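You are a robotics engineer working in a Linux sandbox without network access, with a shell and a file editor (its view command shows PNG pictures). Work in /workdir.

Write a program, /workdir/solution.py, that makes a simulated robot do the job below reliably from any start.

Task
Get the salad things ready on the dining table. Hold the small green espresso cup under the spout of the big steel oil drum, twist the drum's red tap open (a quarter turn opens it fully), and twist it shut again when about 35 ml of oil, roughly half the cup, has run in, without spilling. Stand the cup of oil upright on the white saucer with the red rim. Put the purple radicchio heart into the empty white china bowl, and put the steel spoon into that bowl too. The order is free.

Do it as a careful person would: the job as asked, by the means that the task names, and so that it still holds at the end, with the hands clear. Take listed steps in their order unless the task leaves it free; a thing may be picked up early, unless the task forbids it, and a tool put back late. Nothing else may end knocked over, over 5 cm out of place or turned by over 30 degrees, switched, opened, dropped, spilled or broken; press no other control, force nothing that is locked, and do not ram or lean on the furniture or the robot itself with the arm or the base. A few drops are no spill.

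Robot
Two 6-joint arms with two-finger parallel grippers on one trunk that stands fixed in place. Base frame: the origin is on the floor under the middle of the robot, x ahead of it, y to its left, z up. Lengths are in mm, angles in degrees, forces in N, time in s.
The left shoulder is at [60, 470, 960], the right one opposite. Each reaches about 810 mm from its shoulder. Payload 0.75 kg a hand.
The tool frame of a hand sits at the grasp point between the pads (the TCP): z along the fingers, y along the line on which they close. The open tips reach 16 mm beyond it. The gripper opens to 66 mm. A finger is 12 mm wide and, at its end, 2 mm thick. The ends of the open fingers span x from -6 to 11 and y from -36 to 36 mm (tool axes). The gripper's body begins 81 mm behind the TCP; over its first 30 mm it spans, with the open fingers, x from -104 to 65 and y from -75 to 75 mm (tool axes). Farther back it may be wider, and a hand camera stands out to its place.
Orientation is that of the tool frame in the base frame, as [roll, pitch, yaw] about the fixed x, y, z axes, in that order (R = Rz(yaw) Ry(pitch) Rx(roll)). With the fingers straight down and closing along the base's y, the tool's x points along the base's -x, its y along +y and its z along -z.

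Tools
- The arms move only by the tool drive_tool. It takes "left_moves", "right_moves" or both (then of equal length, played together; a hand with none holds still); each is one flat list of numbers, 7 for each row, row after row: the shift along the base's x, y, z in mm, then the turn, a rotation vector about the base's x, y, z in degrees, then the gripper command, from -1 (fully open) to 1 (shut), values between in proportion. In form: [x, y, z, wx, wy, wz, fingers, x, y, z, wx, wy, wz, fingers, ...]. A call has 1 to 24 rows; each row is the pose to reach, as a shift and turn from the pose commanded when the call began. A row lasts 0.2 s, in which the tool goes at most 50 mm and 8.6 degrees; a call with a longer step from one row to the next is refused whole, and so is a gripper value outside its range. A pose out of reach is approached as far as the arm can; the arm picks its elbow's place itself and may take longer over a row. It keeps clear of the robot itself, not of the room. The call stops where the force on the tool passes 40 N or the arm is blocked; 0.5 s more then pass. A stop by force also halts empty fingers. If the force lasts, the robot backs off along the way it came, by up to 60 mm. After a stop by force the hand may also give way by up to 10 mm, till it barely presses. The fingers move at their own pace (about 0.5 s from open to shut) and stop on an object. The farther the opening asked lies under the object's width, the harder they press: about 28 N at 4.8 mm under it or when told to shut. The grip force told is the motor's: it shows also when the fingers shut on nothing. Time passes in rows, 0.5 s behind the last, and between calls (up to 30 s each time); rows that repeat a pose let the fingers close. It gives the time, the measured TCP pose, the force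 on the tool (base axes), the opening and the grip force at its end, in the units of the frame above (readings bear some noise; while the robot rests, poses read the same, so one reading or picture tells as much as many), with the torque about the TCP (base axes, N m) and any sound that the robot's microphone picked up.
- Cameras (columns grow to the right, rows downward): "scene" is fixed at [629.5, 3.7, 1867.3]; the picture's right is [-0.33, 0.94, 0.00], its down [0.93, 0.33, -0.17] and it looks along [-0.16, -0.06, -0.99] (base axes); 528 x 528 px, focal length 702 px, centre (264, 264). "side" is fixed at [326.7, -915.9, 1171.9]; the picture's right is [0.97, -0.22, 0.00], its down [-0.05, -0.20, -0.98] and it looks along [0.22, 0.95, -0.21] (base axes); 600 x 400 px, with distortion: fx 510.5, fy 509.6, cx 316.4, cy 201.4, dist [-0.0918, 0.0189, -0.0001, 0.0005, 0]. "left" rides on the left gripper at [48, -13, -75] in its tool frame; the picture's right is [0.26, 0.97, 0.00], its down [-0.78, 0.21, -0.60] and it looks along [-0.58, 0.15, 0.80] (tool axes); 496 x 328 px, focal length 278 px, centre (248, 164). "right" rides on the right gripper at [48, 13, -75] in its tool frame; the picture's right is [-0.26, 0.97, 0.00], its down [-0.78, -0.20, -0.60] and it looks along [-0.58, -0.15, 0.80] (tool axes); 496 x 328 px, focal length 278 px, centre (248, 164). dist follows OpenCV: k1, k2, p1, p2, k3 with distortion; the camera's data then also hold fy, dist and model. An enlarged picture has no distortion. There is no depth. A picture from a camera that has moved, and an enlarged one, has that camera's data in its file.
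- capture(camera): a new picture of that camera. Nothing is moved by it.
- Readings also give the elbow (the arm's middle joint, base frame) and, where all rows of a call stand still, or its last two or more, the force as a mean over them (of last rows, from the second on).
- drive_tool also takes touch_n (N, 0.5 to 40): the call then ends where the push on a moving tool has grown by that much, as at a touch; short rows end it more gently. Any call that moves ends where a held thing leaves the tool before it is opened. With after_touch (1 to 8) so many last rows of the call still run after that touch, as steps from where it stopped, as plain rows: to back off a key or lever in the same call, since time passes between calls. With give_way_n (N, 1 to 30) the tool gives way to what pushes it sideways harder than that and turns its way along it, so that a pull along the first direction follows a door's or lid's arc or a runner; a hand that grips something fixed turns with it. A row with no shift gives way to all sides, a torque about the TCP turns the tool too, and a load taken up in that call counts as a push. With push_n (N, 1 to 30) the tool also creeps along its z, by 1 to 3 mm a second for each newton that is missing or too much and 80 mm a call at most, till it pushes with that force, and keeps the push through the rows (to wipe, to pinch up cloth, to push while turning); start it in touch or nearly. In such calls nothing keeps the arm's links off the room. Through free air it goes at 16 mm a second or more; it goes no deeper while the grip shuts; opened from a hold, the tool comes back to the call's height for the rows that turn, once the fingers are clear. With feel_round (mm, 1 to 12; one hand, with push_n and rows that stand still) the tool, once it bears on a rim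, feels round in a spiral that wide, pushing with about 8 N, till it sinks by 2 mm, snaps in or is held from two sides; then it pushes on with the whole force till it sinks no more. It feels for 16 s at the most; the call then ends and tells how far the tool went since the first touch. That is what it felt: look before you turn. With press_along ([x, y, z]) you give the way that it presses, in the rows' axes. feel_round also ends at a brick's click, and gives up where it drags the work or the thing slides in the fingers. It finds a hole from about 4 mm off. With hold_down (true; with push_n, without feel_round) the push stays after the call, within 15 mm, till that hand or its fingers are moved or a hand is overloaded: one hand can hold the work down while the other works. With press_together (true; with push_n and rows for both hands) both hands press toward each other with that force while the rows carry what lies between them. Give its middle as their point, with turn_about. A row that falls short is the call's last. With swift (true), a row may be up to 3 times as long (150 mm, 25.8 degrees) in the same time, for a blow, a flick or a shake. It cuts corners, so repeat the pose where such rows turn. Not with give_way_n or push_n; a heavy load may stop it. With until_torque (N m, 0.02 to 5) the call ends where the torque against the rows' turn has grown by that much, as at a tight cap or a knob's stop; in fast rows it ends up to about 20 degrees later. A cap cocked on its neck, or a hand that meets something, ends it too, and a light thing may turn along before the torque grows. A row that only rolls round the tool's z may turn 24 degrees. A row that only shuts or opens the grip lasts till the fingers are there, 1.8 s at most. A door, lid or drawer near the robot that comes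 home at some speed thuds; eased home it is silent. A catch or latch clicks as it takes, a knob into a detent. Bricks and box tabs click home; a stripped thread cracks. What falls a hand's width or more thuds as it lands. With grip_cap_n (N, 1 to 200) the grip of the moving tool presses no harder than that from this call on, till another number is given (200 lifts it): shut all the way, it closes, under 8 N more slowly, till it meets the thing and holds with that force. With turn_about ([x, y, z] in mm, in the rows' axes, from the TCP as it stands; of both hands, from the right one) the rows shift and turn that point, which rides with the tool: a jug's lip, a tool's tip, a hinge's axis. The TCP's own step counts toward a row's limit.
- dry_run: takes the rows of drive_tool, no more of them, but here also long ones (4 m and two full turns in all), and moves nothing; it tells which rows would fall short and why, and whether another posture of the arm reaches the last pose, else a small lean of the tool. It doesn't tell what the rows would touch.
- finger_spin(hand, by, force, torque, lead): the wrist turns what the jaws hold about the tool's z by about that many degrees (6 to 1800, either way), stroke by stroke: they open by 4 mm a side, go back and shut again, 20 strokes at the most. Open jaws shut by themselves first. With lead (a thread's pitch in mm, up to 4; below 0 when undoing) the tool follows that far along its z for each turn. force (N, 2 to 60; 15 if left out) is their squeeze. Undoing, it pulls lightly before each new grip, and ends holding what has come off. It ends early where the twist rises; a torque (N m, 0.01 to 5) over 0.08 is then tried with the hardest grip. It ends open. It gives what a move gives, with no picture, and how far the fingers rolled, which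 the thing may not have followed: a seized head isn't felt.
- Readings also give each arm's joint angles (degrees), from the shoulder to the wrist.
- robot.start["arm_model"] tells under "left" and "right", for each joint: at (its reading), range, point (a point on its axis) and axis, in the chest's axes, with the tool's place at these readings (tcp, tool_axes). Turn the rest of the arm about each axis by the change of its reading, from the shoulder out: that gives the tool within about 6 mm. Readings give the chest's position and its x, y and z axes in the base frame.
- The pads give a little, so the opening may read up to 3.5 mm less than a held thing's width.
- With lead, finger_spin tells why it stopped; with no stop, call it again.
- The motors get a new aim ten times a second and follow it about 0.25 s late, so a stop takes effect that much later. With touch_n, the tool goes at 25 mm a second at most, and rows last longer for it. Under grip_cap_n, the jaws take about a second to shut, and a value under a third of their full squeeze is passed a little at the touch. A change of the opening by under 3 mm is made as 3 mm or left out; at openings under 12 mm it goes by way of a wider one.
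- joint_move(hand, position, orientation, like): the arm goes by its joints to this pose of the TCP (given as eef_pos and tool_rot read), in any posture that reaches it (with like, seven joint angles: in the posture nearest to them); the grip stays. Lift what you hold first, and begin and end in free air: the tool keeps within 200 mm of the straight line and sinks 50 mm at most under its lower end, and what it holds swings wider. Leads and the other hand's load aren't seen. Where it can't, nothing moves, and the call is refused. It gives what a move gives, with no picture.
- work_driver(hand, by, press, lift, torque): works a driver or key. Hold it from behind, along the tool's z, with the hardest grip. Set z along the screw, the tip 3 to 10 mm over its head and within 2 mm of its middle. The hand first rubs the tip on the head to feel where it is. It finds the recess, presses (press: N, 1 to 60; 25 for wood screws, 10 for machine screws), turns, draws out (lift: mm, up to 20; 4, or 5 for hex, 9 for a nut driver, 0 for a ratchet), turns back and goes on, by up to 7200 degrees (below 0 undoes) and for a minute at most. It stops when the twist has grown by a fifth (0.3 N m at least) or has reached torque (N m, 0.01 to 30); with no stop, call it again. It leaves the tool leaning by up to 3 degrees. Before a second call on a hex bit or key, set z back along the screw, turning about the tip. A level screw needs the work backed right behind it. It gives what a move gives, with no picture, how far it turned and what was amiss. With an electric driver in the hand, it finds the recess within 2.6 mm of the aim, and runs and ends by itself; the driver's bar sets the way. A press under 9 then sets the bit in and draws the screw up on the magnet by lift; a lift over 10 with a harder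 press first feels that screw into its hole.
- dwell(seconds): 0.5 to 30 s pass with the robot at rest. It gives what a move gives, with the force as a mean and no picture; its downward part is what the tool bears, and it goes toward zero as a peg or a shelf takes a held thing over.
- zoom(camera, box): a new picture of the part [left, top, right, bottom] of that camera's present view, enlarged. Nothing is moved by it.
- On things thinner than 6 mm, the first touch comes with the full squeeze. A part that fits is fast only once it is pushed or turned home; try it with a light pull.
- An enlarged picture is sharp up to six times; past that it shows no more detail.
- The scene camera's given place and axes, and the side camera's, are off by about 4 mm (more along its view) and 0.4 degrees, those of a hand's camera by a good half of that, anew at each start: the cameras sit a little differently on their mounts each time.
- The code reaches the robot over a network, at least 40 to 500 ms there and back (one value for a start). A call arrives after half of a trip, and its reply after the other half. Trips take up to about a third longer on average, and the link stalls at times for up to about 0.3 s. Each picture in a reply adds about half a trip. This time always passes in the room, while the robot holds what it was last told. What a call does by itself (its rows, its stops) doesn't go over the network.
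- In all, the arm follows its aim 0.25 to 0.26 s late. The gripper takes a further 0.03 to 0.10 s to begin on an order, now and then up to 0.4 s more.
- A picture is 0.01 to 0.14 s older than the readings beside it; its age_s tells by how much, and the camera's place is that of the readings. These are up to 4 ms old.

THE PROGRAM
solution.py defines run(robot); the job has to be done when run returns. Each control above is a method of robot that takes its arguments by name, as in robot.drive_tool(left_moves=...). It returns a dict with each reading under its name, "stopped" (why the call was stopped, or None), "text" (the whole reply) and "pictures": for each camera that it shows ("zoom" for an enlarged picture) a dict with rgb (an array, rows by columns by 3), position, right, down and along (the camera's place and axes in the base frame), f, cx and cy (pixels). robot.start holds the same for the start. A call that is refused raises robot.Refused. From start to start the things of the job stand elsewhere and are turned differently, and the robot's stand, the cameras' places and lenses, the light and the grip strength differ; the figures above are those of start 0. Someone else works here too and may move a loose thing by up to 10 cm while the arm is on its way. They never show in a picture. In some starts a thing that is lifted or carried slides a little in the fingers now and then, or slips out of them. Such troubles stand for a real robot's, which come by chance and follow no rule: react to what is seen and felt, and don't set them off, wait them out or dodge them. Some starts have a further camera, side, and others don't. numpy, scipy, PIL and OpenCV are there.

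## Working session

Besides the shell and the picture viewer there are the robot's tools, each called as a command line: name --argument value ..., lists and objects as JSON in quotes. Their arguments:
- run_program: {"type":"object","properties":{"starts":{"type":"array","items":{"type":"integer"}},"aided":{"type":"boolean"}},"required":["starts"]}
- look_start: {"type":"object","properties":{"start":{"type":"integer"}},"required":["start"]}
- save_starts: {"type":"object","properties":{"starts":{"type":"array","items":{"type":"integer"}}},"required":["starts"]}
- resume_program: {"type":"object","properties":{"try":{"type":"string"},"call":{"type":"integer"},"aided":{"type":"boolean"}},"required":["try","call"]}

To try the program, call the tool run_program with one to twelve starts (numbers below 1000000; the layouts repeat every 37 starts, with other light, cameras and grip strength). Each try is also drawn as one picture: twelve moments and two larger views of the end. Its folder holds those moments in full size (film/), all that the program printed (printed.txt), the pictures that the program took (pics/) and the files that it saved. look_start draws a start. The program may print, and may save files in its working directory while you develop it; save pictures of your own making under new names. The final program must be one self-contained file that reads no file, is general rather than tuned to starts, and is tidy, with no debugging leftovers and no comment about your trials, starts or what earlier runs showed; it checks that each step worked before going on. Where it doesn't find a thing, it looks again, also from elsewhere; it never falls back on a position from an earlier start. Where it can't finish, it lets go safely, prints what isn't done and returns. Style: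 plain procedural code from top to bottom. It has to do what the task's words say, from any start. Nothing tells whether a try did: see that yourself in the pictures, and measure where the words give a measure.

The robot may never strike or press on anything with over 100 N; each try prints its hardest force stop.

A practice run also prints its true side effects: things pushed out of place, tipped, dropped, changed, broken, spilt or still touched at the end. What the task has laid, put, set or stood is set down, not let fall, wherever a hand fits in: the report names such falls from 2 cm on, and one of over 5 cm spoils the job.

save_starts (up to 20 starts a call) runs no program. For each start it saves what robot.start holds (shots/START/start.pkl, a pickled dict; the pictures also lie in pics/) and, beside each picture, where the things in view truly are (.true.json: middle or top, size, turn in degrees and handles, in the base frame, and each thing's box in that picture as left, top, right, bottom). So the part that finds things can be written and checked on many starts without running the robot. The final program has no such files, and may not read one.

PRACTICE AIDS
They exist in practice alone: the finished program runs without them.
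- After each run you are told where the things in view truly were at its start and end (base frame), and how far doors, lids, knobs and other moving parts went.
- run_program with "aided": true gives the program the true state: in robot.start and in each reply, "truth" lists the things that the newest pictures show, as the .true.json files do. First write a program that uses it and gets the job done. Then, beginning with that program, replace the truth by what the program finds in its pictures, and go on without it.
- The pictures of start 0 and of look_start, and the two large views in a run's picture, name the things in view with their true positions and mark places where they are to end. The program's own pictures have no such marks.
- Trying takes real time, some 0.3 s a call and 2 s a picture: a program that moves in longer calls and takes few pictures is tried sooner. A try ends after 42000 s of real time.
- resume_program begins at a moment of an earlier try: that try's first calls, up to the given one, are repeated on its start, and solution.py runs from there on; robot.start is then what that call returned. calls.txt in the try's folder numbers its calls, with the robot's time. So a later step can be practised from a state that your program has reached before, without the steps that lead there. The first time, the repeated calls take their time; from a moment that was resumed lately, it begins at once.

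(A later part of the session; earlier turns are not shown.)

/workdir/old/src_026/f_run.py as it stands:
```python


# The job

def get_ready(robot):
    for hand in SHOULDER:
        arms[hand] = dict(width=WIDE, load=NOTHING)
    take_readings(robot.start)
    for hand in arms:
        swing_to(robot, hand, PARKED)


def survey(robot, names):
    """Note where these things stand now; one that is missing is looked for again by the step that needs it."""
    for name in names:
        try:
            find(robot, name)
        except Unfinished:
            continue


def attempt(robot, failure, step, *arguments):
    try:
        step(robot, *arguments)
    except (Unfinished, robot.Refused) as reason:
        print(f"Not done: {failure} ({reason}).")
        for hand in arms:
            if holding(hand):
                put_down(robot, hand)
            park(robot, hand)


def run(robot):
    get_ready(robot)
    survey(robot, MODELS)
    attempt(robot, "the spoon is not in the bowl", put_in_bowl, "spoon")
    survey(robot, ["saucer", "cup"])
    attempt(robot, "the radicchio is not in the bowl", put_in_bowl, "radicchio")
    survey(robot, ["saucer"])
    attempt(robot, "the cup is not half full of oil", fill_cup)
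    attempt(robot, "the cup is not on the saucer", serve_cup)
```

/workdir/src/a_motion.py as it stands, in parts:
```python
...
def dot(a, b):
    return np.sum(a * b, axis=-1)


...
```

```bash
cd /workdir && grep -n "def dot\|\bdot(" src/*.py wrap.py; wc -l src/*.py; cat src/a_motion.py
```

```text
src/a_motion.py:49:def dot(a, b):
  323 src/a_motion.py
  269 src/b_vision.py
  113 src/c_plan.py
  271 src/d_handle.py
  399 src/e_oil.py
   38 src/f_run.py
 1413 total
"""Put the radicchio and the spoon into the bowl, fill the cup at the oil tap and stand it on the saucer.

Things are found by fitting their outlines to the scene camera's pictures, and again from close by with a hand's
camera. The right hand moves the spoon and the radicchio and works the tap, while the left hand holds the cup.
Lengths are in mm and angles in degrees. A thing's pose is [x, y, z, yaw, tilt about x, tilt about y].
"""
import cv2
import numpy as np
from scipy.optimize import differential_evolution, least_squares
from scipy.signal import fftconvolve
from scipy.spatial.transform import Rotation

UP = np.array([0.0, 0.0, 1.0])
TABLE = 790.0
SHOULDER = {"left": np.array([60.0, 470.0, 960.0]), "right": np.array([60.0, -470.0, 960.0])}
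MIRROR = {"left": -1.0, "right": 1.0}
UPPER_ARM, FOREARM, WRIST, ELBOW_KINK = 305.85, 300.0, 199.7, 11.23
DEAD_BAND = np.array([0.11, 1.15, 0.0, 0.3, 0.2, 0.14, 0.2])
USUAL_SAG = np.array([0.0, 1.5, 0.0, 0.45, 0.0, 0.1, 0.0])
SAG_SPREAD = np.array([0.1, 0.6, 0.0, 0.3, 0.0, 0.2, 0.0])
PARKED = np.array([10.0, -30.0, 0.0, 125.0, 0.0, 50.0, 0.0])
JOINT_LIMITS = np.array([[-174.0, -69.8, 0.0, 18.0, -174.0, -104.0, -174.0], [174.0, 69.8, 0.0, 177.0, 174.0, 104.0, 174.0]])
WIDE = 66.0
NOTHING = np.zeros((0, 3))

# What is known so far: each arm's state, the poses of the things that stand free, which of them have seemed moved,
# and the progress at the tap.
arms = {}
things = {}
doubted = set()
oil = {}


class Unfinished(Exception):
    """A step that could not be done."""


# Geometry

def unit(v):
    v = np.asarray(v, float)
    return v / np.maximum(np.linalg.norm(v, axis=-1, keepdims=True), 1e-9)


def length(v):
    return np.linalg.norm(v, axis=-1)


def dot(a, b):
    return np.sum(a * b, axis=-1)


def turn(rotation_vector):
    return Rotation.from_rotvec(rotation_vector, degrees=True).as_matrix()


def turn_of(matrix):
    return Rotation.from_matrix(matrix).as_rotvec(degrees=True)


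def euler(order, *angles):
    angles = np.stack(np.broadcast_arrays(*angles), -1).astype(float)
    matrices = Rotation.from_euler(order, angles.reshape(-1, len(order)), degrees=True).as_matrix()
    return matrices.reshape(angles.shape[:-1] + (3, 3))


def level(heading):
    h = np.radians(heading)
    return np.stack([np.cos(h), np.sin(h), np.zeros_like(h)], -1)


def heading_of(v):
    return np.degrees(np.arctan2(v[..., 1], v[..., 0]))


def wrap(angle):
    return (angle + 180.0) % 360.0 - 180.0


def grid(*values):
    return np.stack(np.meshgrid(*values, indexing="ij"), -1).reshape(-1, len(values)).astype(float)


def ring(radius, z, count=36):
    return radius * level(np.arange(count) * 360.0 / count) + z * UP


def axes_of(x):
    return turn([x[4], x[5], 0]) @ turn([0, 0, x[3]])


def placed(points, x):
    return np.asarray(points, float) @ axes_of(x).T + x[:3]


def local(points, x):
    return (points - x[:3]) @ axes_of(x)


def upright(point, yaw=0.0):
    return np.r_[point, yaw, 0.0, 0.0]


def spread(points, origin, axes):
    return origin[..., None, :] + points @ np.swapaxes(axes, -1, -2)


def tool_axes(heading, dip, roll=0.0):
    """Tool frames whose fingers point along a heading and dip below level; at roll 0 the camera is underneath."""
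    return euler("ZYZ", heading, 90.0 + np.asarray(dip), roll)


# Arms

def arm_pose(hand, q):
    q = np.moveaxis(q, -1, 0)
    side = MIRROR[hand]
    upper, fore = (euler("ZY", side * q[0], q[1] + bend) for bend in (ELBOW_KINK, q[3]))
    axes = fore @ euler("ZYZ", side * q[4], q[5], side * q[6])
    return SHOULDER[hand] + UPPER_ARM * upper[..., 2] + FOREARM * fore[..., 2] + WRIST * axes[..., 2], axes


def reach_with(hand, point, wrist, hand_length=WRIST):
    """Joint angles that put the tool on a point with the given wrist angles; too far away leaves the elbow straight."""
    side, to = MIRROR[hand], point - SHOULDER[hand]
    x, y, z = np.moveaxis(FOREARM * UP + hand_length * euler("ZY", side * wrist[..., 0], wrist[..., 1])[..., 2], -1, 0)
    out, link = np.sqrt(np.maximum(length(to[..., :2]) ** 2 - y ** 2, 1.0)), np.hypot(x, z)
    bend = np.arccos(np.clip((out ** 2 + to[..., 2] ** 2 - UPPER_ARM ** 2 - link ** 2) / (2 * UPPER_ARM * link), -1, 1))
    lean = np.arctan2(out, to[..., 2]) - np.arctan2(link * np.sin(bend), UPPER_ARM + link * np.cos(bend))
    upper = np.stack([side * (heading_of(to) - np.degrees(np.arctan2(y, out))), np.degrees(lean) - ELBOW_KINK, 0 * lean,
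                      np.degrees(bend - np.arctan2(x, z)) + ELBOW_KINK], -1)
    return np.concatenate([upper, np.broadcast_to(wrist, upper.shape[:-1] + (3,))], -1)


def wrist_angles(hand, inner, twist):
    """With a twist of the forearm: the wrist angles nearest to a tool frame in the forearm's, and how far they miss."""
    inner = euler("Z", -MIRROR[hand] * twist) @ inner
    pitch, roll = np.arctan2(inner[..., 0, 2], inner[..., 2, 2]), np.arctan2(inner[..., 1, 0], inner[..., 1, 1])
    return np.stack([twist, np.degrees(pitch), MIRROR[hand] * np.degrees(roll)], -1), np.degrees(np.abs(inner[..., 1, 2]))


def arm_joints(hand, tcp, axes):
    """Joint angles for tool poses, with the wrist wound up as little as may be."""
    q = reach_with(hand, tcp - WRIST * axes[..., 2], np.zeros(3), 0.0)
    inner = np.swapaxes(arm_pose(hand, q)[1], -1, -2) @ axes
    twist = MIRROR[hand] * heading_of(inner[..., 2])
    one, other = (wrist_angles(hand, inner, wrap(twist + by))[0] for by in (0.0, 180.0))
    q[..., 4:] = np.where(np.abs(one[..., :1]) + np.abs(one[..., 2:]) > 180, other, one)
    return q


def nearest_joints(hand, tcp, axes, like):
    """Joint angles for a tool pose near like; the orientation gives a little rather than spin a straight wrist."""
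    inner = arm_pose(hand, arm_joints(hand, tcp, axes) * [1, 1, 1, 1, 0, 0, 0])[1].T @ axes
    wrists, miss = wrist_angles(hand, inner, np.arange(-172.0, 172.1, 0.25))
    twist, pitch, roll = wrists.T
    roll = like[4] + like[6] - twist + wrap(twist + roll - like[4] - like[6])
    cost = (miss ** 2 + np.maximum(np.abs(roll) - 172, 0) ** 2 + (0.012 * twist) ** 2 + (0.012 * roll) ** 2
            + ((twist - like[4]) * (0.015 + 0.1 * np.abs(np.sin(np.radians(pitch))))) ** 2)
    return reach_with(hand, tcp, np.c_[twist, pitch, roll.clip(-172, 172)][cost.argmin()])


def joint_room(q):
    """Degrees left before the nearest joint limit; the elbow's is where the arm is nearly straight."""
    q = np.moveaxis(q, -1, 0)
    return np.min([69.5 - q[1], (q[3] - 24) / 2.5, (170 - np.abs(q[4])) / 3, (100 - np.abs(q[5])) / 3,
                   (170 - np.abs(q[6])) / 3], 0)


def take_readings(reply):
    for hand, arm in arms.items():
        arm["tcp"] = np.array(reply[hand + "_eef_pos"], float)
        arm["axes"] = Rotation.from_euler("xyz", reply[hand + "_tool_rot"], degrees=True).as_matrix()
        arm["joints"] = np.array(reply[hand + "_joint angles"], float)
        arm["gap"] = reply[hand + "_finger_gap"]


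def pose(hand):
    return arms[hand]["tcp"], arms[hand]["axes"]


def short_steps(hand, before, aim):
    """Joint angles on the way to an aim, no farther apart than a row can go."""
    (a, from_axes), (b, to_axes) = arm_pose(hand, before), arm_pose(hand, aim)
    if length(b - a) < 46 and length(turn_of(to_axes @ from_axes.T)) < 7.3 and np.abs(aim - before).max() < 14:
        return [aim]
    middle = (before + aim) / 2
    return short_steps(hand, before, middle) + short_steps(hand, middle, aim)


def swing_to(robot, hand, q):
    """Let the robot itself go to joint angles; this also settles what it takes to be its commanded pose."""
    tcp, axes = arm_pose(hand, q)
    orientation = Rotation.from_matrix(axes).as_euler("xyz", degrees=True)
    try:
        reply = robot.joint_move(hand=hand, position=tcp.tolist(), orientation=orientation.tolist(), like=q.tolist())
    except robot.Refused:
        return
    take_readings(reply)
    arms[hand]["aim"] = arms[hand]["joints"] - arms[hand]["sag"] if reply["stopped"] else q


def drive(robot, hand, aims, widths=None, **options):
    """Command joint angles and finger openings, one set a row, in as few calls as may be; false when cut short."""
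    arm = arms[hand]
    aims = np.clip(aims, *JOINT_LIMITS)
    widths = np.broadcast_to(arm["width"] if widths is None else widths, len(aims))
    steps = [(q, width) for before, aim, width in zip([arm["aim"], *aims], aims, widths)
             for q in short_steps(hand, before, aim)]
    while steps:
        tcp, axes = arm_pose(hand, arm["aim"])
        rows = []
        while steps and len(rows) < 24 and (not rows or length(rows[-1][3:6]) < 70):
            aim, width = steps.pop(0)
            row_tcp, row_axes = arm_pose(hand, aim)
            rows.append(np.r_[row_tcp - tcp, turn_of(row_axes @ axes.T), np.clip(1 - 2 * width / WIDE, -1, 1)])
        reply = robot.drive_tool(**{hand + "_moves": np.ravel(rows).tolist()}, **options)
        take_readings(reply)
        arm.update(aim=aim, width=width)
        cut_short = reply["stopped"] or "out of reach" in reply["text"]
        if cut_short or np.abs(aim - arm["joints"]).max() > 60:
            arm["aim"] = arm["joints"] - arm["sag"]
            if "left the tool" in (reply["stopped"] or ""):
                arm["load"] = NOTHING
            if not reply["stopped"]:
                swing_to(robot, hand, arm["aim"])
            return not (cut_short or steps)
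    return True


def follow(robot, hand, path, widths=None, free=True):
    """Go through joint angles, leading each joint by its friction and its sag; the sag is learnt in free air."""
    arm = arms[hand]
    first = last = arm["joints"]
    lead = np.clip(arm["aim"] + arm["sag"] - first, -DEAD_BAND, DEAD_BAND)
    aims = []
    for q in path:
        lead = np.clip(lead + 25 * (q - last), -DEAD_BAND, DEAD_BAND)
        aims.append(q + lead - arm["sag"])
        last = q
    if not drive(robot, hand, aims, widths):
        return False
    if free and np.allclose(arm["aim"], aims[-1]):
        behind = arm["aim"] - arm["joints"]
        sliding = (np.abs(lead) == DEAD_BAND) & ((arm["joints"] - first) * np.sign(lead) > 0.1)
        lead = np.where(sliding, lead, np.clip(behind + arm["sag"], -DEAD_BAND, DEAD_BAND))
        arm["sag"] = np.clip(0.4 * arm["sag"] + 0.6 * (lead - behind), USUAL_SAG - SAG_SPREAD, USUAL_SAG + SAG_SPREAD)
    return True


def eased(count):
    t = np.arange(1, count + 2)[:, None].clip(max=count) / count
    return t * t * (3 - 2 * t)


def line(hand, tcp, axes, step):
    """Joint angles along a straight line towards a tool pose, at most step mm apart, as far as the arm reaches."""
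    start, start_axes = pose(hand)
    first = arms[hand]["joints"]
    stops = np.linspace(tcp, start, 60)
    ends = arm_joints(hand, stops, axes)
    tcp = stops[np.argmax((ends[:, 1] < 70.0) & (ends[:, 3] > 22))]
    change = nearest_joints(hand, tcp, axes, first) - first
    swing = max(length(turn_of(axes @ start_axes.T)), abs(change[4]) / 3)
    t = eased(int(1.5 * max(length(tcp - start) / step, swing / min(6.0, step / 2.5))) + 2)
    return reach_with(hand, start + t * (tcp - start), (first + t * change)[:, 4:])


def rear_up(robot, hand):
    """Draw a stretched arm in by bobbing the hand, so that shoulder and elbow always turn the same way."""
    arm = arms[hand]
    before = arm["joints"]
    follow(robot, hand, before + eased(7) * [0, -12.0, 0, -2.0, 0, 0, 0], free=False)
    risen = (before[1] - arm["joints"][1]) / 12.0
    follow(robot, hand, arm["joints"] + risen * eased(4) * [0, 2.5, 0, 13.0, 0, 0, 0], free=False)


def persist(robot, hand, plan, width=None, free=True):
    """Follow a path that is planned for a pace, the fingers keeping step if a new opening is given.

    Joint friction reads as a force, most of all when shoulder and elbow of a stretched arm turn against each
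    other. So a move that is stopped is planned again from where the hand has got to.
    """
    arm = arms[hand]
    for pace in (1.0, 1.0, 0.6, 0.6, 0.4):
        path = plan(pace)
        widths = None if width is None else arm["width"] + eased(len(path) - 1)[:, 0] * (width - arm["width"])
        if follow(robot, hand, path, widths, free):
            return True
        if arm["joints"][3] < min(46, path[-1][3] - 2):
            rear_up(robot, hand)
    return False


def move(robot, hand, tcp, axes=None, step=25.0, width=None, free=True):
    axes = arms[hand]["axes"] if axes is None else axes
    return persist(robot, hand, lambda pace: line(hand, tcp, axes, step * pace), width, free)


def trim_height(robot, hand, z):
    """Set the tool's height with the elbow alone, which has far less friction than the shoulder."""
    arm, elbow = arms[hand], np.eye(7)[3]
    for _ in range(4):
        if abs(z - arm["tcp"][2]) < 1.3:
            return
        rise = arm_pose(hand, arm["joints"] + elbow)[0][2] - arm["tcp"][2]
        follow(robot, hand, [arm["joints"] + elbow * (z - arm["tcp"][2]) / rise] * 2)


def swivel(robot, hand, q, offsets, width=None):
    """Swing the arm from q about its base alone, which keeps its height, through offsets to its left, one a row.

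    Gives the offset that the tool has reached.
    """
    out = arm_pose(hand, q)[0] - SHOULDER[hand]
    per_degree = np.radians(length(out[:2]))
    drive(robot, hand, q - arms[hand]["sag"] + np.outer(offsets, np.eye(7)[0]) * MIRROR[hand] / per_degree, width)
    return (heading_of(arms[hand]["tcp"] - SHOULDER[hand]) - heading_of(out)) * per_degree


def set_fingers(robot, hand, width, rows=4, **options):
    drive(robot, hand, [arms[hand]["aim"]] * rows, width, **options)
    return arms[hand]["gap"]
```

```bash
cd /workdir && python3 - <<'E'
p='src/a_motion.py'
s=open(p).read()
s=s.replace('''def dot(a, b):
    return np.sum(a * b, axis=-1)


''','')
open(p,'w').write(s)
E
cat src/*.py > solution.py && python3 -c "import solution" && cp solution.py final_candidate2.py && python3 - <<'E'
import ast,re
s=open('/workdir/solution.py').read()
t=ast.parse(s)
names=[n.name for n in t.body if isinstance(n,(ast.FunctionDef,ast.ClassDef))]
for n in t.body:
    if isinstance(n,ast.Assign):
        for x in ast.walk(n.targets[0]):
            if isinstance(x,ast.Name): names.append(x.id)
for n in names:
    if len(re.findall(r'\b'+n+r'\b',s))<2: print('unused',n)
E
cat src/b_vision.py src/c_plan.py
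```

```text
# Seeing

def solid_of(profile):
    return np.vstack([ring(radius, z) for radius, z in profile])


def rounded_box(xs, half_width, half_height):
    return np.vstack([grid((xs[0] + a, xs[1] - a), (b - half_width, half_width - b), (c - half_height, half_height - c))
                      for a, b, c in 1.5 * (1 - np.eye(3))])


CUP_BODY = solid_of([(16.5, -26), (24.3, -10.4), (26.2, 7), (27.4, 24.5), (26.3, 26)])
CUP_MOUTH = ring(24.8, 25.3)
RADICCHIO_RADII = np.array([37.0, 29.5, 27.0])
RADICCHIO = solid_of([(np.cos(a), np.sin(a)) for a in np.linspace(-1.5, 1.5, 13)]) * RADICCHIO_RADII
SPOON_HEAD = ring(1, 0) * [31.5, 19.5, 0] + [63, 0, 5]
SPOON_HANDLE = np.array([[x, side * half, z] for side in (-1, 1)
                         for x, half, z in ((-94, 2, -7), (-88, 6, -6), (-26, 4.5, -1), (26, 2.7, 6))])
LEVER = rounded_box((-6, 53), 6, 6)
DRUM = np.vstack([grid((-330, -60), (-135, 135), (-114, -64)), ring(131, 235) - [193, 0, 0]])

# For each thing: the height of its origin, the shade that sets it off, the yaws to try, the share of its outline
# that must be seen, how far its yaw and tilt may be fitted, and its convex parts. A part's sign says whether it has
# more or less of that shade than what is around it.
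MODELS = {
    "lever": dict(z=TABLE + 114, shade="red", yaws=range(140, 310, 6), sure=0.8, loose=(10, 1), parts=[(LEVER, 1)]),
    "bowl": dict(z=TABLE + 74, shade="light", yaws=[0], sure=0.6, loose=(0.1, 3), slack=2.0,
                 parts=[(ring(95, 0), 1), (ring(100, 0), -1)]),
    "saucer": dict(z=TABLE + 13, shade="red", yaws=[0], sure=0.6, loose=(0.1, 3),
                   parts=[(ring(55.5, 0), 1), (ring(51, 0), -1)]),
    "radicchio": dict(z=TABLE + 26, shade="purple", yaws=range(0, 180, 20), sure=0.7, loose=(1, 0.1), slack=2.0,
                      parts=[(RADICCHIO, 1)]),
    "cup": dict(z=TABLE + 26, shade="green", yaws=[0], sure=0.6, loose=(0.1, 4), parts=[(CUP_BODY, 1), (CUP_MOUTH, -1)]),
    "spoon": dict(z=TABLE + 9, shade="any", yaws=range(0, 360, 3), sure=0.72, loose=(10, 0.1),
                  parts=[(SPOON_HEAD, 1), (SPOON_HANDLE, 1)]),
}
CLOSE_UPS = dict(MODELS, spoon=dict(MODELS["spoon"], sure=0.55),
                 cup=dict(MODELS["cup"], shade="flat green", sure=0.75, parts=[(CUP_BODY, 1)]))
SPOON_ON_EDGE = dict(MODELS["spoon"], parts=[(SPOON_HEAD * [1, 0.3, 1], 1), (SPOON_HANDLE * [1, 0.3, 1], 1)])
CUP_RIM = dict(shade="green", loose=(0.1, 6), slack=0.7, parts=[(CUP_MOUTH, -1), (ring(27.6, 24.8), 1)])


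def project(picture, points):
    d = points - picture["position"]
    depth = np.maximum(d @ picture["along"], 1.0)
    return (picture["cx"] + 1j * picture["cy"]) + picture["f"] * (d @ picture["right"] + 1j * (d @ picture["down"])) / depth


def sample(image, pixels):
    """An image's values at pixels, which are given as column + 1j * row."""
    at = (pixels - 0.5 - 0.5j).reshape(len(pixels), -1).astype(np.complex64)
    return cv2.remap(image.astype(np.float32), at.real, at.imag, cv2.INTER_LINEAR).reshape(pixels.shape + image.shape[2:])


def hull_of(pixels):
    return cv2.convexHull(np.c_[pixels.real, pixels.imag].astype(np.float32), returnPoints=False)[:, 0]


def behind(picture, points, margin=0.0):
    """The pixels that a convex body covers; the margin is an angle in radians."""
    pixels = project(picture, points)
    corners = pixels[hull_of(pixels)]
    free = np.ones(picture["rgb"].shape[:2], np.uint8)
    cv2.fillConvexPoly(free, np.clip(np.c_[corners.real, corners.imag], -9999, 9999).astype(np.int32), 0)
    return cv2.distanceTransform(free, cv2.DIST_L2, 3) <= margin * picture["f"]


def facing(picture, centre, radius, grain, along=None):
    """The picture redrawn around a point, at grain mm a pixel, looking at that point or along a given direction."""
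    along = unit(centre - picture["position"]) if along is None else along
    right = unit(picture["right"] - along * (picture["right"] @ along))
    size = int(2 * radius / grain)
    view = dict(position=picture["position"], along=along, right=right, down=np.cross(along, right),
                f=(centre - picture["position"]) @ along / grain, cx=0.0, cy=0.0)
    middle = size * (0.5 + 0.5j) - project(view, centre)
    view.update(cx=middle.real, cy=middle.imag)
    rows, columns = np.mgrid[:size, :size] + 0.5
    rays = along * view["f"] + (columns - view["cx"])[..., None] * right + (rows - view["cy"])[..., None] * view["down"]
    source = project(picture, picture["position"] + rays)
    blur = max(0.5 * picture["f"] / view["f"], 0.4)
    view["rgb"] = sample(cv2.GaussianBlur(picture["rgb"].astype(np.float32), (0, 0), blur), source)
    view["seen"] = cv2.erode(sample(picture["seen"], source), np.ones((5, 5))) > 0.99
    return view


def redness(rgb):
    """Well above zero for red, well below for green, near zero for wood, cloth, china and steel."""
    return (rgb @ [1.0, -2.0, 1.0]) / (cv2.GaussianBlur(rgb.sum(-1), (0, 0), 6.0) + 30.0)


def purpleness(rgb):
    return np.clip(np.minimum(rgb @ [1.0, -1.0, 0.0], rgb @ [0.5, -2.5, 2.0]) / (rgb.sum(-1) + 60.0), 0.0, 0.07) * 12


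def edges(view, shade, blur):
    """Edge strength, up to 1, and direction as complex numbers; for any shade the direction is doubled."""
    rgb = view["rgb"]
    red = redness(rgb)
    layers = {"red": 6 * red, "green": 9 * np.maximum(-red, -0.02), "flat green": 9 * np.clip(-red, -0.02, 0.15),
              "purple": purpleness(rgb), "light": 2 * np.log(rgb.mean(-1) + 20), "any": np.log(rgb + 20)}[shade]
    down, right = np.gradient(np.atleast_3d(cv2.GaussianBlur(layers, (0, 0), blur)), axis=(0, 1))
    slope = (right + 1j * down) * blur / 0.12
    slope = (slope ** 2).sum(-1) if shade == "any" else slope[..., 0] * np.abs(slope[..., 0])
    return view["seen"] * slope / (np.abs(slope) + 1)


def contour(view, model, x, count=60):
    """Points of the model's outline in its own frame, with their normals in the picture and the edges they expect."""
    points, normals, signs = [], [], []
    for part, sign in model["parts"]:
        corners = part[hull_of(project(view, placed(part, x)))]
        corners = np.vstack([corners, corners[:1]])
        sides = np.diff(project(view, placed(corners, x)))
        run = np.r_[0, np.cumsum(np.abs(sides))]
        at = (np.arange(count) + 0.5) * run[-1] / count
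        points.append(np.stack([np.interp(at, run, column) for column in corners.T], -1))
        normals.append(np.exp(1j * np.angle(-1j * sides))[np.searchsorted(run, at) - 1])
        signs.append(np.full(count, -sign))
    normals = np.concatenate(normals)
    return np.vstack(points), normals, normals ** 2 if model["shade"] == "any" else normals * np.concatenate(signs)


def size_of(model):
    return max(length(part).max() for part, _ in model["parts"])


def search(picture, model, guesses, reach, grain, along=None):
    """Slide the outline of each guessed pose across the picture by up to reach; the pose that fits best."""
    view = facing(picture, guesses[0][:3], reach + size_of(model) + 10, grain, along)
    field = edges(view, model["shade"], 1.0).astype(np.complex64)
    half = int(1.2 * size_of(model) / grain) + 2
    rows, columns = np.indices(field.shape)
    best = (-1.0, guesses[0])
    for x in guesses:
        points, _, expected = contour(view, model, x)
        origin = project(view, x[:3])
        offsets = project(view, placed(points, x)) - origin
        kernel = np.zeros((2 * half + 1,) * 2, np.complex64)
        cells = half - np.round([offsets.imag, offsets.real]).astype(int).clip(-half, half)
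        np.add.at(kernel, tuple(cells), expected.conj())
        shifts = (columns + 1j * rows + 0.5 + 0.5j - origin) * ((x[:3] - view["position"]) @ view["along"]) / view["f"]
        scores = np.where(np.abs(shifts) <= reach, fftconvolve(field, kernel, "same").real / len(points), -1)
        shift = shifts.flat[scores.argmax()]
        if scores.max() > best[0]:
            best = (scores.max(), np.r_[x[:3] + shift.real * view["right"] + shift.imag * view["down"], x[3:]])
    return best[1]


def fit(picture, model, x, guess, doubt, grain=0.5):
    """Draw the outline onto the nearest edges; gives the pose and the share of the outline that edges confirm."""
    view = facing(picture, x[:3], size_of(model) + 15, grain)
    field = edges(view, model["shade"], 1.4)
    slack = model.get("slack", 1.0)
    for reach in (4.0, 2.5, 1.5, 1.2):
        points, normals, expected = contour(view, model, x)
        offsets = np.arange(-reach * slack, reach * slack + 0.01, 0.1) / grain
        pixels = project(view, placed(points, x))[:, None] + offsets * normals[:, None]
        found = sample(np.dstack([field.real, field.imag]), pixels) @ [1, 1j]
        strength = (found * expected.conj()[:, None]).real
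        weights = np.maximum(strength / (1.001 - np.abs(found)), 0) ** 3 + 1e-9
        targets = (pixels * weights).sum(1) / weights.sum(1)
        clear = strength.max(1) > 0.25

        def residuals(trial):
            off = ((project(view, placed(points, trial)) - targets) / normals).real * grain / (0.3 * reach * slack)
            return np.r_[clear * np.sign(off) * np.sqrt(np.log1p(off ** 2)), (trial - guess) / doubt]

        x = least_squares(residuals, x, x_scale=doubt, max_nfev=12).x
    seen = sample(view["seen"], project(view, placed(points, x))) > 0.5
    return x, clear.sum() / max(seen.sum(), 0.45 * len(seen))


def find_on_table(picture, name, centre, reach, grain):
    """An upright thing near a point and at its height, in a picture from above; what no arm reaches is a lookalike."""
    model = MODELS[name]
    guesses = [upright(centre[:3], yaw) for yaw in model["yaws"]]
    x = search(picture, model, guesses, reach, grain, -UP)
    x, quality = fit(picture, model, x, x, [5, 5, 0.1, 10, 0.1, 0.1])
    return x, quality * any(length(x[:2] - shoulder[:2]) < 860 for shoulder in SHOULDER.values())


def find_near(picture, model, guess, reach):
    """A thing that a hand camera sees near where it is expected; a shiny one shows no true size, so its height is kept."""
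    yaw, tilt = model["loose"]
    shiny = model["shade"] == "any"
    turns = range(-3 * int(yaw / 3), int(yaw) + 1, 3)
    sight = unit(guess[:3] - picture["position"])
    depths = [0] if shiny else reach / 5 * np.array([0, -1, 1, -2, 2, -3, 3])
    guesses = [guess + np.r_[sight * depth, by, 0, 0] for depth in depths for by in turns]
    x = search(picture, model, guesses, reach, 1.2, -UP if shiny else None)
    return fit(picture, model, x, np.r_[x[:4], guess[4:]], [10, 10, 0.1 if shiny else 10, yaw, tilt, tilt])


def handle_yaw(picture, cup):
    yaws = np.arange(0.0, 360.0, 3.0)
    points = np.stack([cup[:3] + radius * level(yaws) + z * UP for radius, z in ((38, 18), (42, 16), (46, 12))])
    view = facing(picture, cup[:3], 60.0, 0.7)
    return yaws[sample(redness(view["rgb"]), project(view, points)).sum(0).argmin()]


def look(robot, camera, centre=None, radius=None, whole=None):
    """A new picture, or an enlarged one of a ball of space in a whole picture; what hands or drum cover is unseen."""
    if centre is None:
        picture = robot.capture(camera=camera)["pictures"][camera]
    else:
        whole = whole or robot.start["pictures"][camera]
        rows, columns = whole["rgb"].shape[:2]
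        half = min(whole["f"] * radius / ((centre - whole["position"]) @ whole["along"]), rows / 2, columns / 2)
        middle = project(whole, centre)
        middle = np.clip([middle.real, middle.imag], half, [columns - half, rows - half])
        picture = robot.zoom(camera=camera, box=np.r_[middle - half, middle + half].astype(int).tolist())["pictures"]["zoom"]
    picture = {key: np.asarray(picture[key]) for key in ("rgb", "position", "right", "down", "along", "f", "cx", "cy")}
    if camera == "scene":
        parts = [spread(part, arm["tcp"] - arm["bias"][0], arm["axes"])
                 for arm in arms.values() for part in hand_parts(arm["gap"])]
        parts += [placed(DRUM, things["lever"])] if "lever" in things else []
        covers = [behind(picture, part, 0.006) for part in parts if centre is None or part[:, 2].max() > centre[2]]
    else:
        covers = [behind(picture, spread(part, *pose(camera)), 0.03) for part in hand_parts(arms[camera]["gap"])[:2]]
    picture["seen"] = ~np.any(covers, 0)
    return picture


def table_space():
    """Corners of the space over the table in front of the drum; until the tap is found, of all the arms can reach."""
    if "lever" in things:
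        return placed(grid((-70, 310), (-250, 480), (-114, -60)), things["lever"])
    return grid((250, 900), (-350, 350), (TABLE, TABLE + 120))


def search_table(picture, name):
    """Places of a thing in a picture of the table, the likeliest first, each with its quality."""
    taken = [placed(DRUM if other == "lever" else MODELS[other]["parts"][0][0], things[other]) for other in things]
    seen = picture["seen"] & behind(picture, table_space())
    middle = np.r_[table_space().mean(0)[:2], MODELS[name]["z"]]
    for _ in range(3):
        seen &= ~np.any([behind(picture, points, 0.005) for points in taken], 0)
        x, quality = find_on_table(dict(picture, seen=seen), name, middle, 400.0, 1.6)
        taken = [placed(MODELS[name]["parts"][0][0], x)]
        yield x, quality


def from_above(robot, name, guess, sure=None):
    """A thing's pose, if the scene camera shows it near a guess."""
    size = size_of(MODELS[name])
    picture = look(robot, "scene", guess[:3], 1.7 * size + 10)
    x, quality = find_on_table(picture, name, guess, 0.7 * size, 1.0)
    if quality < (sure or MODELS[name]["sure"]):
        return None
    return upright(x[:3], handle_yaw(picture, x) if name == "cup" else x[3])


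def seen_from_above(robot, name, guess):
    x = from_above(robot, name, guess)
    if x is not None:
        things[name] = x
    return x is not None


def has_stayed(robot, name):
    """Whether a thing is still where it was. The hand may be hiding it, so only the first doubt counts."""
    if name in doubted:
        return True
    x = from_above(robot, name, things[name], 0.5)
    if x is None or length(x[:2] - things[name][:2]) > 8:
        doubted.add(name)
    return name not in doubted


# Planning

ROOMY = 20.0

# The hand behind its fingers, as ranges of x, y and z in the tool frame: rails, cameras and wrist.
HAND_BODY = [((-35, 32), (-74, 74), (-96, -88)), ((-22, 22), (-74, 74), (-88, -66)), ((44, 65), (-25, 25), (-94, -72)),
             ((-107, -57), (-23, 23), (-135, -95)), ((-30, 28), (-35, 35), (-220, -96))]

# Obstacles, as ranges of x, y and z and a corner radius in each thing's own frame. The tap's frame also holds
# what stands around it: pipe, spout, drum, block, fruit bowl and two chair backs.
BLOCKS = {
    "cup": [((-28, 28), (-28, 28), (-26, 26), 28), ((20, 50), (-5, 5), (-16, 21), 4)],
    "saucer": [((-58, 58), (-58, 58), (-13, 2), 58)],
    "radicchio": [((-35, 35), (-28, 28), (-26, 24), 28)],
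    "spoon": [((-94, 31), (-6, 6), (-9, 6), 5), ((31, 95), (-20, 20), (-9, 8), 19)],
    "bowl": [((-101, 101), (-101, 101), (-74, 4), 101)],
    "lever": [((-65, 53), (-8, 8), (-14, 6), 0), ((-65, 12), (-9, 9), (-32, -14), 0), ((-7, 7), (-7, 7), (-52, -32), 7),
              ((-325, -61), (-132, 132), (-114, 326), 132), ((-330, -58), (-136, 136), (-114, -63), 0),
              ((-325, 25), (180, 530), (-114, 106), 175), ((-380, 38), (-320, -262), (-900, -12), 0),
              ((322, 385), (190, 600), (-900, -30), 0)],
}
BOWL_WALL = [(0, -67), (40, -67), (62, -52), (72, -34), (80, -7), (100, 3)]


def hand_parts(width):
    """The hand as blocks of eight corners in the tool frame, the two fingers first."""
    tip, middle, root = (grid(xs, np.add(ys, width / 2), [z]) for xs, ys, z in
                         (((-7, 8), (0, 3), 16), ((-29, 27), (7, 24), -45), ((-22, 22), (7, 25), -66)))
    fingers = [np.vstack(ends) * [1, side, 1] for ends in ((tip, middle), (middle, root)) for side in (1, -1)]
    return fingers + [grid(*ranges) for ranges in HAND_BODY]


def hand_points(width):
    points = []
    for corners in hand_parts(width):
        block = corners.reshape(2, 2, 2, 3)
        for _ in range(3):
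            block = np.moveaxis(np.linspace(*block, int(length(block[1] - block[0]).max() / 22) + 2), 0, 2)
        points.append(block.reshape(-1, 3))
    return np.vstack(points)


def corner_distance(a, b):
    return np.sqrt(np.maximum(a, 0) ** 2 + np.maximum(b, 0) ** 2) + np.minimum(np.maximum(a, b), 0)


def distances_to(name, points):
    """Signed distances from points to each block of a thing."""
    p = np.moveaxis(local(points, things[name]), -1, 0).astype(np.float32, order="C")
    distances = []
    for *ranges, radius in BLOCKS[name]:
        x, y, z = (np.abs(at - (low + high) / 2) - (high - low) / 2 for at, (low, high) in zip(p, ranges))
        distances.append(corner_distance(corner_distance(x + radius, y + radius) - radius, z))
    if name == "bowl":
        out = np.hypot(p[0], p[1])
        over = [((p[2] - z0) * (r1 - r0) - (out - r0) * (z1 - z0)) / float(np.hypot(r1 - r0, z1 - z0))
                for (r0, z0), (r1, z1) in zip(BOWL_WALL, BOWL_WALL[1:])]
        distances = [np.max([distances[0], np.min(over[:-1], 0), over[-1]], 0)]
    return distances


def clearances(points, skip=()):
    """How near a cloud of points comes to the table and to each obstacle."""
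    distances = [d for name in things if name not in skip for d in distances_to(name, points)]
    return np.array([d.min(-1) for d in [points[..., 2] - TABLE, *distances]])


def crowding(points, skip=(), room=ROOMY):
    return np.sum(np.maximum(room - clearances(points, skip), 0) ** 2, 0)


def strain(hand, tcp, axes):
    """Zero for a pose well within the arm's reach; it rises steeply to about 700 at the limit, and on beyond it."""
    q = arm_joints(hand, tcp, axes)
    excess = np.maximum(6 - joint_room(q), 0) + length(arm_pose(hand, q)[0] - tcp) / 3
    return 6 * excess ** 2 + 0.4 * excess ** 4


def best_of(cost, bounds):
    found = differential_evolution(lambda x: cost(*x), bounds, strategy="randtobest1bin", popsize=20, maxiter=70, tol=0.0,
                                   recombination=0.9, seed=0, polish=False, vectorized=True, updating="deferred")
    return found.x, found.fun


def way_out(axes):
    """The direction in which a hand backs away: between straight up and back along its fingers."""
    return unit(UP - axes[..., 2])


def arc_to(hand, q, pace):
    """A path by the joints that leans the arm back on the way to pass over things, even with a load that dangles."""
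    arm = arms[hand]
    points = np.vstack([hand_points(arm["gap"]), arm["load"], np.outer(length(arm["load"]), UP)])
    t = eased(int(max(length(arm_pose(hand, q)[0] - arm["tcp"]) / 22, np.abs(q - arm["joints"]).max() / 4) / pace) + 4)
    for lean in range(0, 40, 5):
        path = arm["joints"] + t * (q - arm["joints"]) - np.sin(np.pi * t) * [0, lean, 0, 0, 0, 0, 0]
        room = clearances(spread(points, *arm_pose(hand, np.vstack([arm["joints"], path]))))
        if np.all(room.min(1) > np.minimum(room[:, [0, -1]].min(1) - 3, 30)):
            break
    return path


def travel(robot, hand, q):
    return persist(robot, hand, lambda pace: arc_to(hand, q, pace))


def park(robot, hand):
    if np.abs(arms[hand]["joints"] - PARKED).max() > 6:
        travel(robot, hand, PARKED)
        arms[hand]["sag"] = USUAL_SAG
        swing_to(robot, hand, PARKED)
```

```bash
cd /workdir && cat src/d_handle.py src/f_run.py
```

```text
# Handling

LOOKOUTS = (("right", 45.0), ("right", 22.0), ("left", -48.0))
SPOON = np.vstack([SPOON_HEAD[::4] + [0, 0, 3], [[63, 0, -4]], np.linspace([26, 0, 6], [-94, 0, -7], 13)])

# The grip force, the least and the most opening of a good hold, and the shape that the hand then carries.
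# A spoon that rolls onto its edge is held well, though the fingers then read as shut.
HOLDS = {"spoon": (20.0, -5.0, 12.0, SPOON), "radicchio": (6.0, 42.0, 64.5, RADICCHIO[::5]),
         "cup": (15.0, 50.5, 57.0, CUP_BODY[::3])}


def holding(hand):
    arm = arms[hand]
    return len(arm["load"]) > 0 and arm["gap"] > arm["held_gap"] - 18


def find(robot, name):
    """Look for a thing where it last was, then all over the table: from above, and failing that from the hands."""
    last = things.pop(name, None)
    if last is not None and seen_from_above(robot, name, last):
        return
    free = [hand for hand in arms if not holding(hand)]
    for hand in free:
        park(robot, hand)
    if any(seen_from_above(robot, name, x) for x, _ in search_table(look(robot, "scene"), name)):
        return
    for hand, heading in [lookout for lookout in LOOKOUTS if lookout[0] in free]:
        travel(robot, hand, arm_joints(hand, SHOULDER[hand] + 430 * level(heading) + 50 * UP, tool_axes(heading, 90.0)))
        picture = look(robot, hand)
        x, quality = next(search_table(picture, name))
        park(robot, hand)
        if seen_from_above(robot, name, x):
            return
        if quality > MODELS[name]["sure"]:
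            things[name] = upright(x[:3], handle_yaw(picture, x) if name == "cup" else x[3])
            return
    raise Unfinished(f"the {name} was not found")


def survey(robot, names):
    """Note where these things stand now; false if one is missing."""
    for name in names:
        try:
            find(robot, name)
        except Unfinished:
            continue
    return all(name in things for name in names)


def carried(tcp, axes, before, after):
    """A tool pose moved along with a thing."""
    return placed(local(tcp, before), after), axes_of(after) @ axes_of(before).T @ axes


def back_away(robot, hand, by):
    tcp, axes = pose(hand)
    return move(robot, hand, tcp + by * way_out(axes), free=False)


def view_pose(tcp, axes, x, z, pitch=0.0):
    """A pose from which to look at a grasp: pitched about the closing line, with the grasp point at x, z in its frame."""
    axes = axes @ euler("Y", pitch)
    return tcp - axes @ [x, 0, z], axes


def close_in(robot, hand, name, tcp, axes, views):
    """Look at a thing from each view in turn; gives the planned grasp as the arm must read it.

    The scene camera has to confirm the thing's place, or a move of it would pass for an error of the arm.
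    """
    seen = things[name]
    first, first_axes = view_pose(tcp, axes, *views[0])
    travel(robot, hand, arm_joints(hand, first + 45 * way_out(first_axes), first_axes))
    for view, reach in zip(views, (45.0, 15.0)):
        if not move(robot, hand, *view_pose(*carried(tcp, axes, things[name], seen), *view), width=WIDE):
            return None
        seen, quality = find_near(look(robot, hand), CLOSE_UPS[name], seen, reach)
        if quality < CLOSE_UPS[name]["sure"] or (view is views[0] and not has_stayed(robot, name)):
            return None
    return carried(tcp, axes, things[name], seen)


def touch_down(robot, hand, depth):
    """Sink by up to depth until the hand, or what it holds, bears on something; then ease off."""
    tcp, axes = pose(hand)
    for sunk in np.arange(8.0, depth + 8.0, 6.0):
        before = arms[hand]["tcp"][2]
        moved = follow(robot, hand, line(hand, tcp - sunk * UP, axes, 3.0), free=False)
        if not moved or (sunk > 8 and arms[hand]["tcp"][2] > max(tcp[2] - sunk + 5.5, before - 2.5)):
            follow(robot, hand, [arms[hand]["joints"]] * 2, free=False)
            return True
    return False


def grip(robot, hand, name, tcp, axes):
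    """Shut the fingers on a thing at a planned grasp; if the opening fits, it becomes the hand's load."""
    arm = arms[hand]
    force, least, most, shape = HOLDS[name]
    if not least < set_fingers(robot, hand, 0.0, 8, grip_cap_n=force) < most:
        return False
    arm.update(load=(placed(shape, things.pop(name)) - tcp) @ axes, held_gap=arm["gap"],
               bias=(arm["tcp"] - tcp, axes.T @ arm["axes"]))
    return True


def as_read(hand, tcp, axes):
    """What the arm must read to be at a true pose, going by what it read when it gripped its load."""
    shift, twist = arms[hand]["bias"]
    return tcp + shift, axes @ twist


def let_go(robot, hand, width=WIDE, by=70.0):
    set_fingers(robot, hand, width)
    arms[hand]["load"] = NOTHING
    back_away(robot, hand, by)


def put_down(robot, hand):
    """Set down what the hand still holds, where it is, and take the hand away."""
    if holding(hand):
        touch_down(robot, hand, 250.0)
    let_go(robot, hand)
    park(robot, hand)


# The spoon and the radicchio

SPOON_OPENING = 34.0
SPOON_VIEW = (-78.0, 105.0)


def radicchio_grasp():
    """The radicchio barely fits between the fingers, and it pops out unless their tips get past its middle."""
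    radicchio = things["radicchio"]

    def grasp(heading, dip, roll, short, high):
        axes = tool_axes(heading, dip, roll)
        return radicchio[:3] - short[..., None] * axes[..., 2] + high[..., None] * UP, axes

    def cost(heading, dip, roll, short, high):
        tcp, axes = grasp(heading, dip, roll, short, high)
        width = 2 * length(axes[..., 1] @ axes_of(radicchio) * RADICCHIO_RADII)
        crowd = sum(crowding(spread(hand_points(WIDE), tcp - back * axes[..., 2], axes), ["radicchio"], 15.0)
                    for back in (0, 50))
        return (crowd + strain("right", tcp - 0.5 * short[..., None] * axes[..., 2], axes)
                + 25 * np.maximum(width - 59.5, 0) ** 2 + 4 * short ** 2 + 4 * high ** 2
                + 0.02 * (roll ** 2 + (dip - 60) ** 2))

    bearing = heading_of(radicchio[:3] - SHOULDER["right"])
    return grasp(*best_of(cost, [(bearing - 60, bearing + 60), (20, 80), (-40, 40), (0, 16), (0, 8)])[0])


def pick_radicchio(robot):
    tcp, axes = radicchio_grasp()
    goal = close_in(robot, "right", "radicchio", tcp, axes, [(-8, 58), (-3, 26)])
    return goal and move(robot, "right", *goal, step=8.0, free=False) and grip(robot, "right", "radicchio", tcp, axes)


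def spoon_grasp():
    """The spoon is taken by its neck, near its centre of mass, so that it is least apt to swing in the fingers."""
    spoon = things["spoon"]

    def grasp(along, lean, sideways, flip):
        axes = euler("ZXY", spoon[3] + 180.0 * (flip > 0), sideways, 180 + lean)
        return placed([0, 0, 4], spoon) + along[..., None] * level(spoon[3]) - 5 * axes[..., 2], axes

    def cost(along, lean, sideways, flip):
        tcp, axes = grasp(along, lean, sideways, flip)
        return (crowding(spread(hand_points(SPOON_OPENING), tcp, axes), ["spoon"]) + strain("right", tcp + 30 * UP, axes)
                + strain("right", tcp + 10 * unit((tcp - SHOULDER["right"]) * [1, 1, 0]), axes)
                + strain("right", *view_pose(tcp, axes, *SPOON_VIEW)) + 0.003 * arm_joints("right", tcp, axes)[..., 6] ** 2
                + (along - 9) ** 2 + 0.1 * lean ** 2 + 0.3 * sideways ** 2)

    return grasp(*best_of(cost, [(-30, 14), (-45, 45), (-35, 35), (-1, 1)])[0])


def spoon_view(tcp, axes):
    """The camera looks down as steeply as the reach allows: at a grazing angle it misjudges the distance."""
    pitches = np.arange(0.0, 55.0, 2.0)
    tcps, frames = view_pose(tcp, axes, *SPOON_VIEW, pitches)
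    cost = (strain("right", tcps + 45 * way_out(frames), frames) + crowding(spread(hand_points(WIDE), tcps, frames))
            + 500 * np.maximum(frames[:, 2] @ [-0.6, 0, 0.8], -0.9))
    return (*SPOON_VIEW, pitches[cost.argmin()])


def pick_spoon(robot):
    """The fingertips go down to the table, and stay there as they close even if the hand leans to one side."""
    tcp, axes = spoon_grasp()
    goal = close_in(robot, "right", "spoon", tcp, axes, [spoon_view(tcp, axes)])
    return (goal and move(robot, "right", goal[0] + 35 * UP, goal[1], width=SPOON_OPENING)
            and move(robot, "right", goal[0] + 10 * UP, goal[1], step=10.0, free=False) and touch_down(robot, "right", 32.0)
            and move(robot, "right", pose("right")[0] - 9 * abs(axes[2, 1]) * UP, width=SPOON_OPENING - 18, free=False)
            and grip(robot, "right", "spoon", tcp, axes))


def place_in_bowl(name, width):
    """The pose that holds the load lowest in the bowl, its heavy end first, with the hand clear of everything.

    The load would be inside even if it had swung down, and the spoon's handle is kept out of the radicchio's way.
    """
    load, bowl, radicchio = arms["right"]["load"], things["bowl"], things.get("radicchio")
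    kept_free = np.inf if radicchio is None else radicchio[:2] - 70 * unit(radicchio[:2] - SHOULDER["right"][:2])

    def release(heading, dip, roll, x, y, z):
        axes = tool_axes(heading, dip, roll)
        return bowl[:3] + np.stack([x, y, z], -1) - axes @ load.mean(0), axes

    def cost(heading, dip, roll, x, y, z):
        tcp, axes = release(heading, dip, roll, x, y, z)
        held, read = spread(load, tcp, axes), as_read("right", tcp, axes)
        return (4 * crowding(spread(hand_points(width), tcp, axes), room=13.0) + strain("right", *read)
                + 0.4 * np.maximum(48 - arm_joints("right", *read)[..., 3], 0) ** 2
                + 20 * crowding(held, room=3.0) + 10 * crowding(held + 25 * way_out(axes)[:, None], room=5.0)
                + 0.2 * np.maximum(length((tcp + 100 * axes[..., 2] - bowl[:3])[:, :2]) - 60, 0) ** 2 * (name == "spoon")
                + 0.1 * (x ** 2 + y ** 2) + 0.002 * roll ** 2 + 0.4 * (z + 54) ** 2 + 6 * z
                + 0.1 * np.maximum(160 - length(held[:, -1, :2] - kept_free), 0) ** 2
                + 3 * held[:, :10, 2].mean(-1) * (name == "spoon"))

    bearing = heading_of(bowl[:3] - SHOULDER["right"])
    bounds = [(bearing - 50, bearing + 50), (15, 90), (-170, 170), (-55, 55), (-55, 55), (-65, 15)]
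    return release(*best_of(cost, bounds)[0])


def lower_into_bowl(robot, name, width):
    """Carry the load over the bowl, make sure that the bowl is still there, and lower the load into it."""
    for _ in range(3):
        if not (back_away(robot, "right", 60.0) and holding("right")):
            return False
        bowl = things["bowl"]
        tcp, axes = as_read("right", *place_in_bowl(name, width))
        if not (travel(robot, "right", arm_joints("right", tcp + 85 * way_out(axes), axes)) and holding("right")):
            return False
        find(robot, "bowl")
        if length(things["bowl"][:3] - bowl[:3]) < 8:
            arrived = move(robot, "right", tcp + 20 * UP, axes, step=12.0, free=False)
            touch_down(robot, "right", 18.0)
            return arrived
    return False


def lies_in_bowl(robot, name):
    find(robot, "bowl")
    bowl, usual = things["bowl"], MODELS[name]
    picture = look(robot, "scene", bowl[:3], 170.0)
    picture["seen"] &= behind(picture, placed(ring(76, -7), bowl))
    models, slopes, sunk = ([usual, SPOON_ON_EDGE], (10, 22, 34), 24) if name == "spoon" else ([usual], (0,), 40)
    guesses = [np.r_[bowl[:3] - sunk * UP, yaw, slope * level(yaw + 90)[:2]] for yaw in usual["yaws"] for slope in slopes]
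    for model in models:
        x = search(picture, model, guesses, 62.0, 1.2, -UP)
        x, quality = fit(picture, model, x, x, [5, 5, 0.1, 10, 5, 5])
        if quality > 0.35:
            things[name] = x
            return True
    return False


def put_in_bowl(robot, name):
    pick, width = (pick_spoon, SPOON_OPENING) if name == "spoon" else (pick_radicchio, WIDE)
    find(robot, "bowl")
    for _ in range(8):
        find(robot, name)
        picked = pick(robot)
        if picked and not lower_into_bowl(robot, name, width) and holding("right"):
            touch_down(robot, "right", 250.0)
        let_go(robot, "right", width, 85.0)
        park(robot, "right")
        if picked and lies_in_bowl(robot, name):
            return
    raise Unfinished(f"the {name} could not be held")


# The job

def get_ready(robot):
    things.clear()
    doubted.clear()
    oil.update(ml=0.0, seconds=0.0, lever=None)
    for hand in SHOULDER:
        arms[hand] = dict(width=WIDE, load=NOTHING, sag=USUAL_SAG, bias=(np.zeros(3), np.eye(3)))
    take_readings(robot.start)
    for hand, arm in arms.items():
        arm["aim"] = arm["joints"] - arm["sag"]
        swing_to(robot, hand, PARKED)
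        park(robot, hand)


def attempt(robot, failure, step, *arguments):
    try:
        step(robot, *arguments)
    except (Unfinished, robot.Refused) as reason:
        print(f"Not done: {failure} ({reason}).")
        for hand in arms:
            if len(arms[hand]["load"]):
                put_down(robot, hand)
            park(robot, hand)


def run(robot):
    get_ready(robot)
    survey(robot, MODELS)
    attempt(robot, "the spoon is not in the bowl", put_in_bowl, "spoon")
    survey(robot, ["saucer", "cup"])
    attempt(robot, "the radicchio is not in the bowl", put_in_bowl, "radicchio")
    survey(robot, ["saucer"])
    attempt(robot, "the cup is not half full of oil", fill_cup)
    attempt(robot, "the cup is not on the saucer", serve_cup)
    attempt(robot, "the tap is open", check_tap)
```

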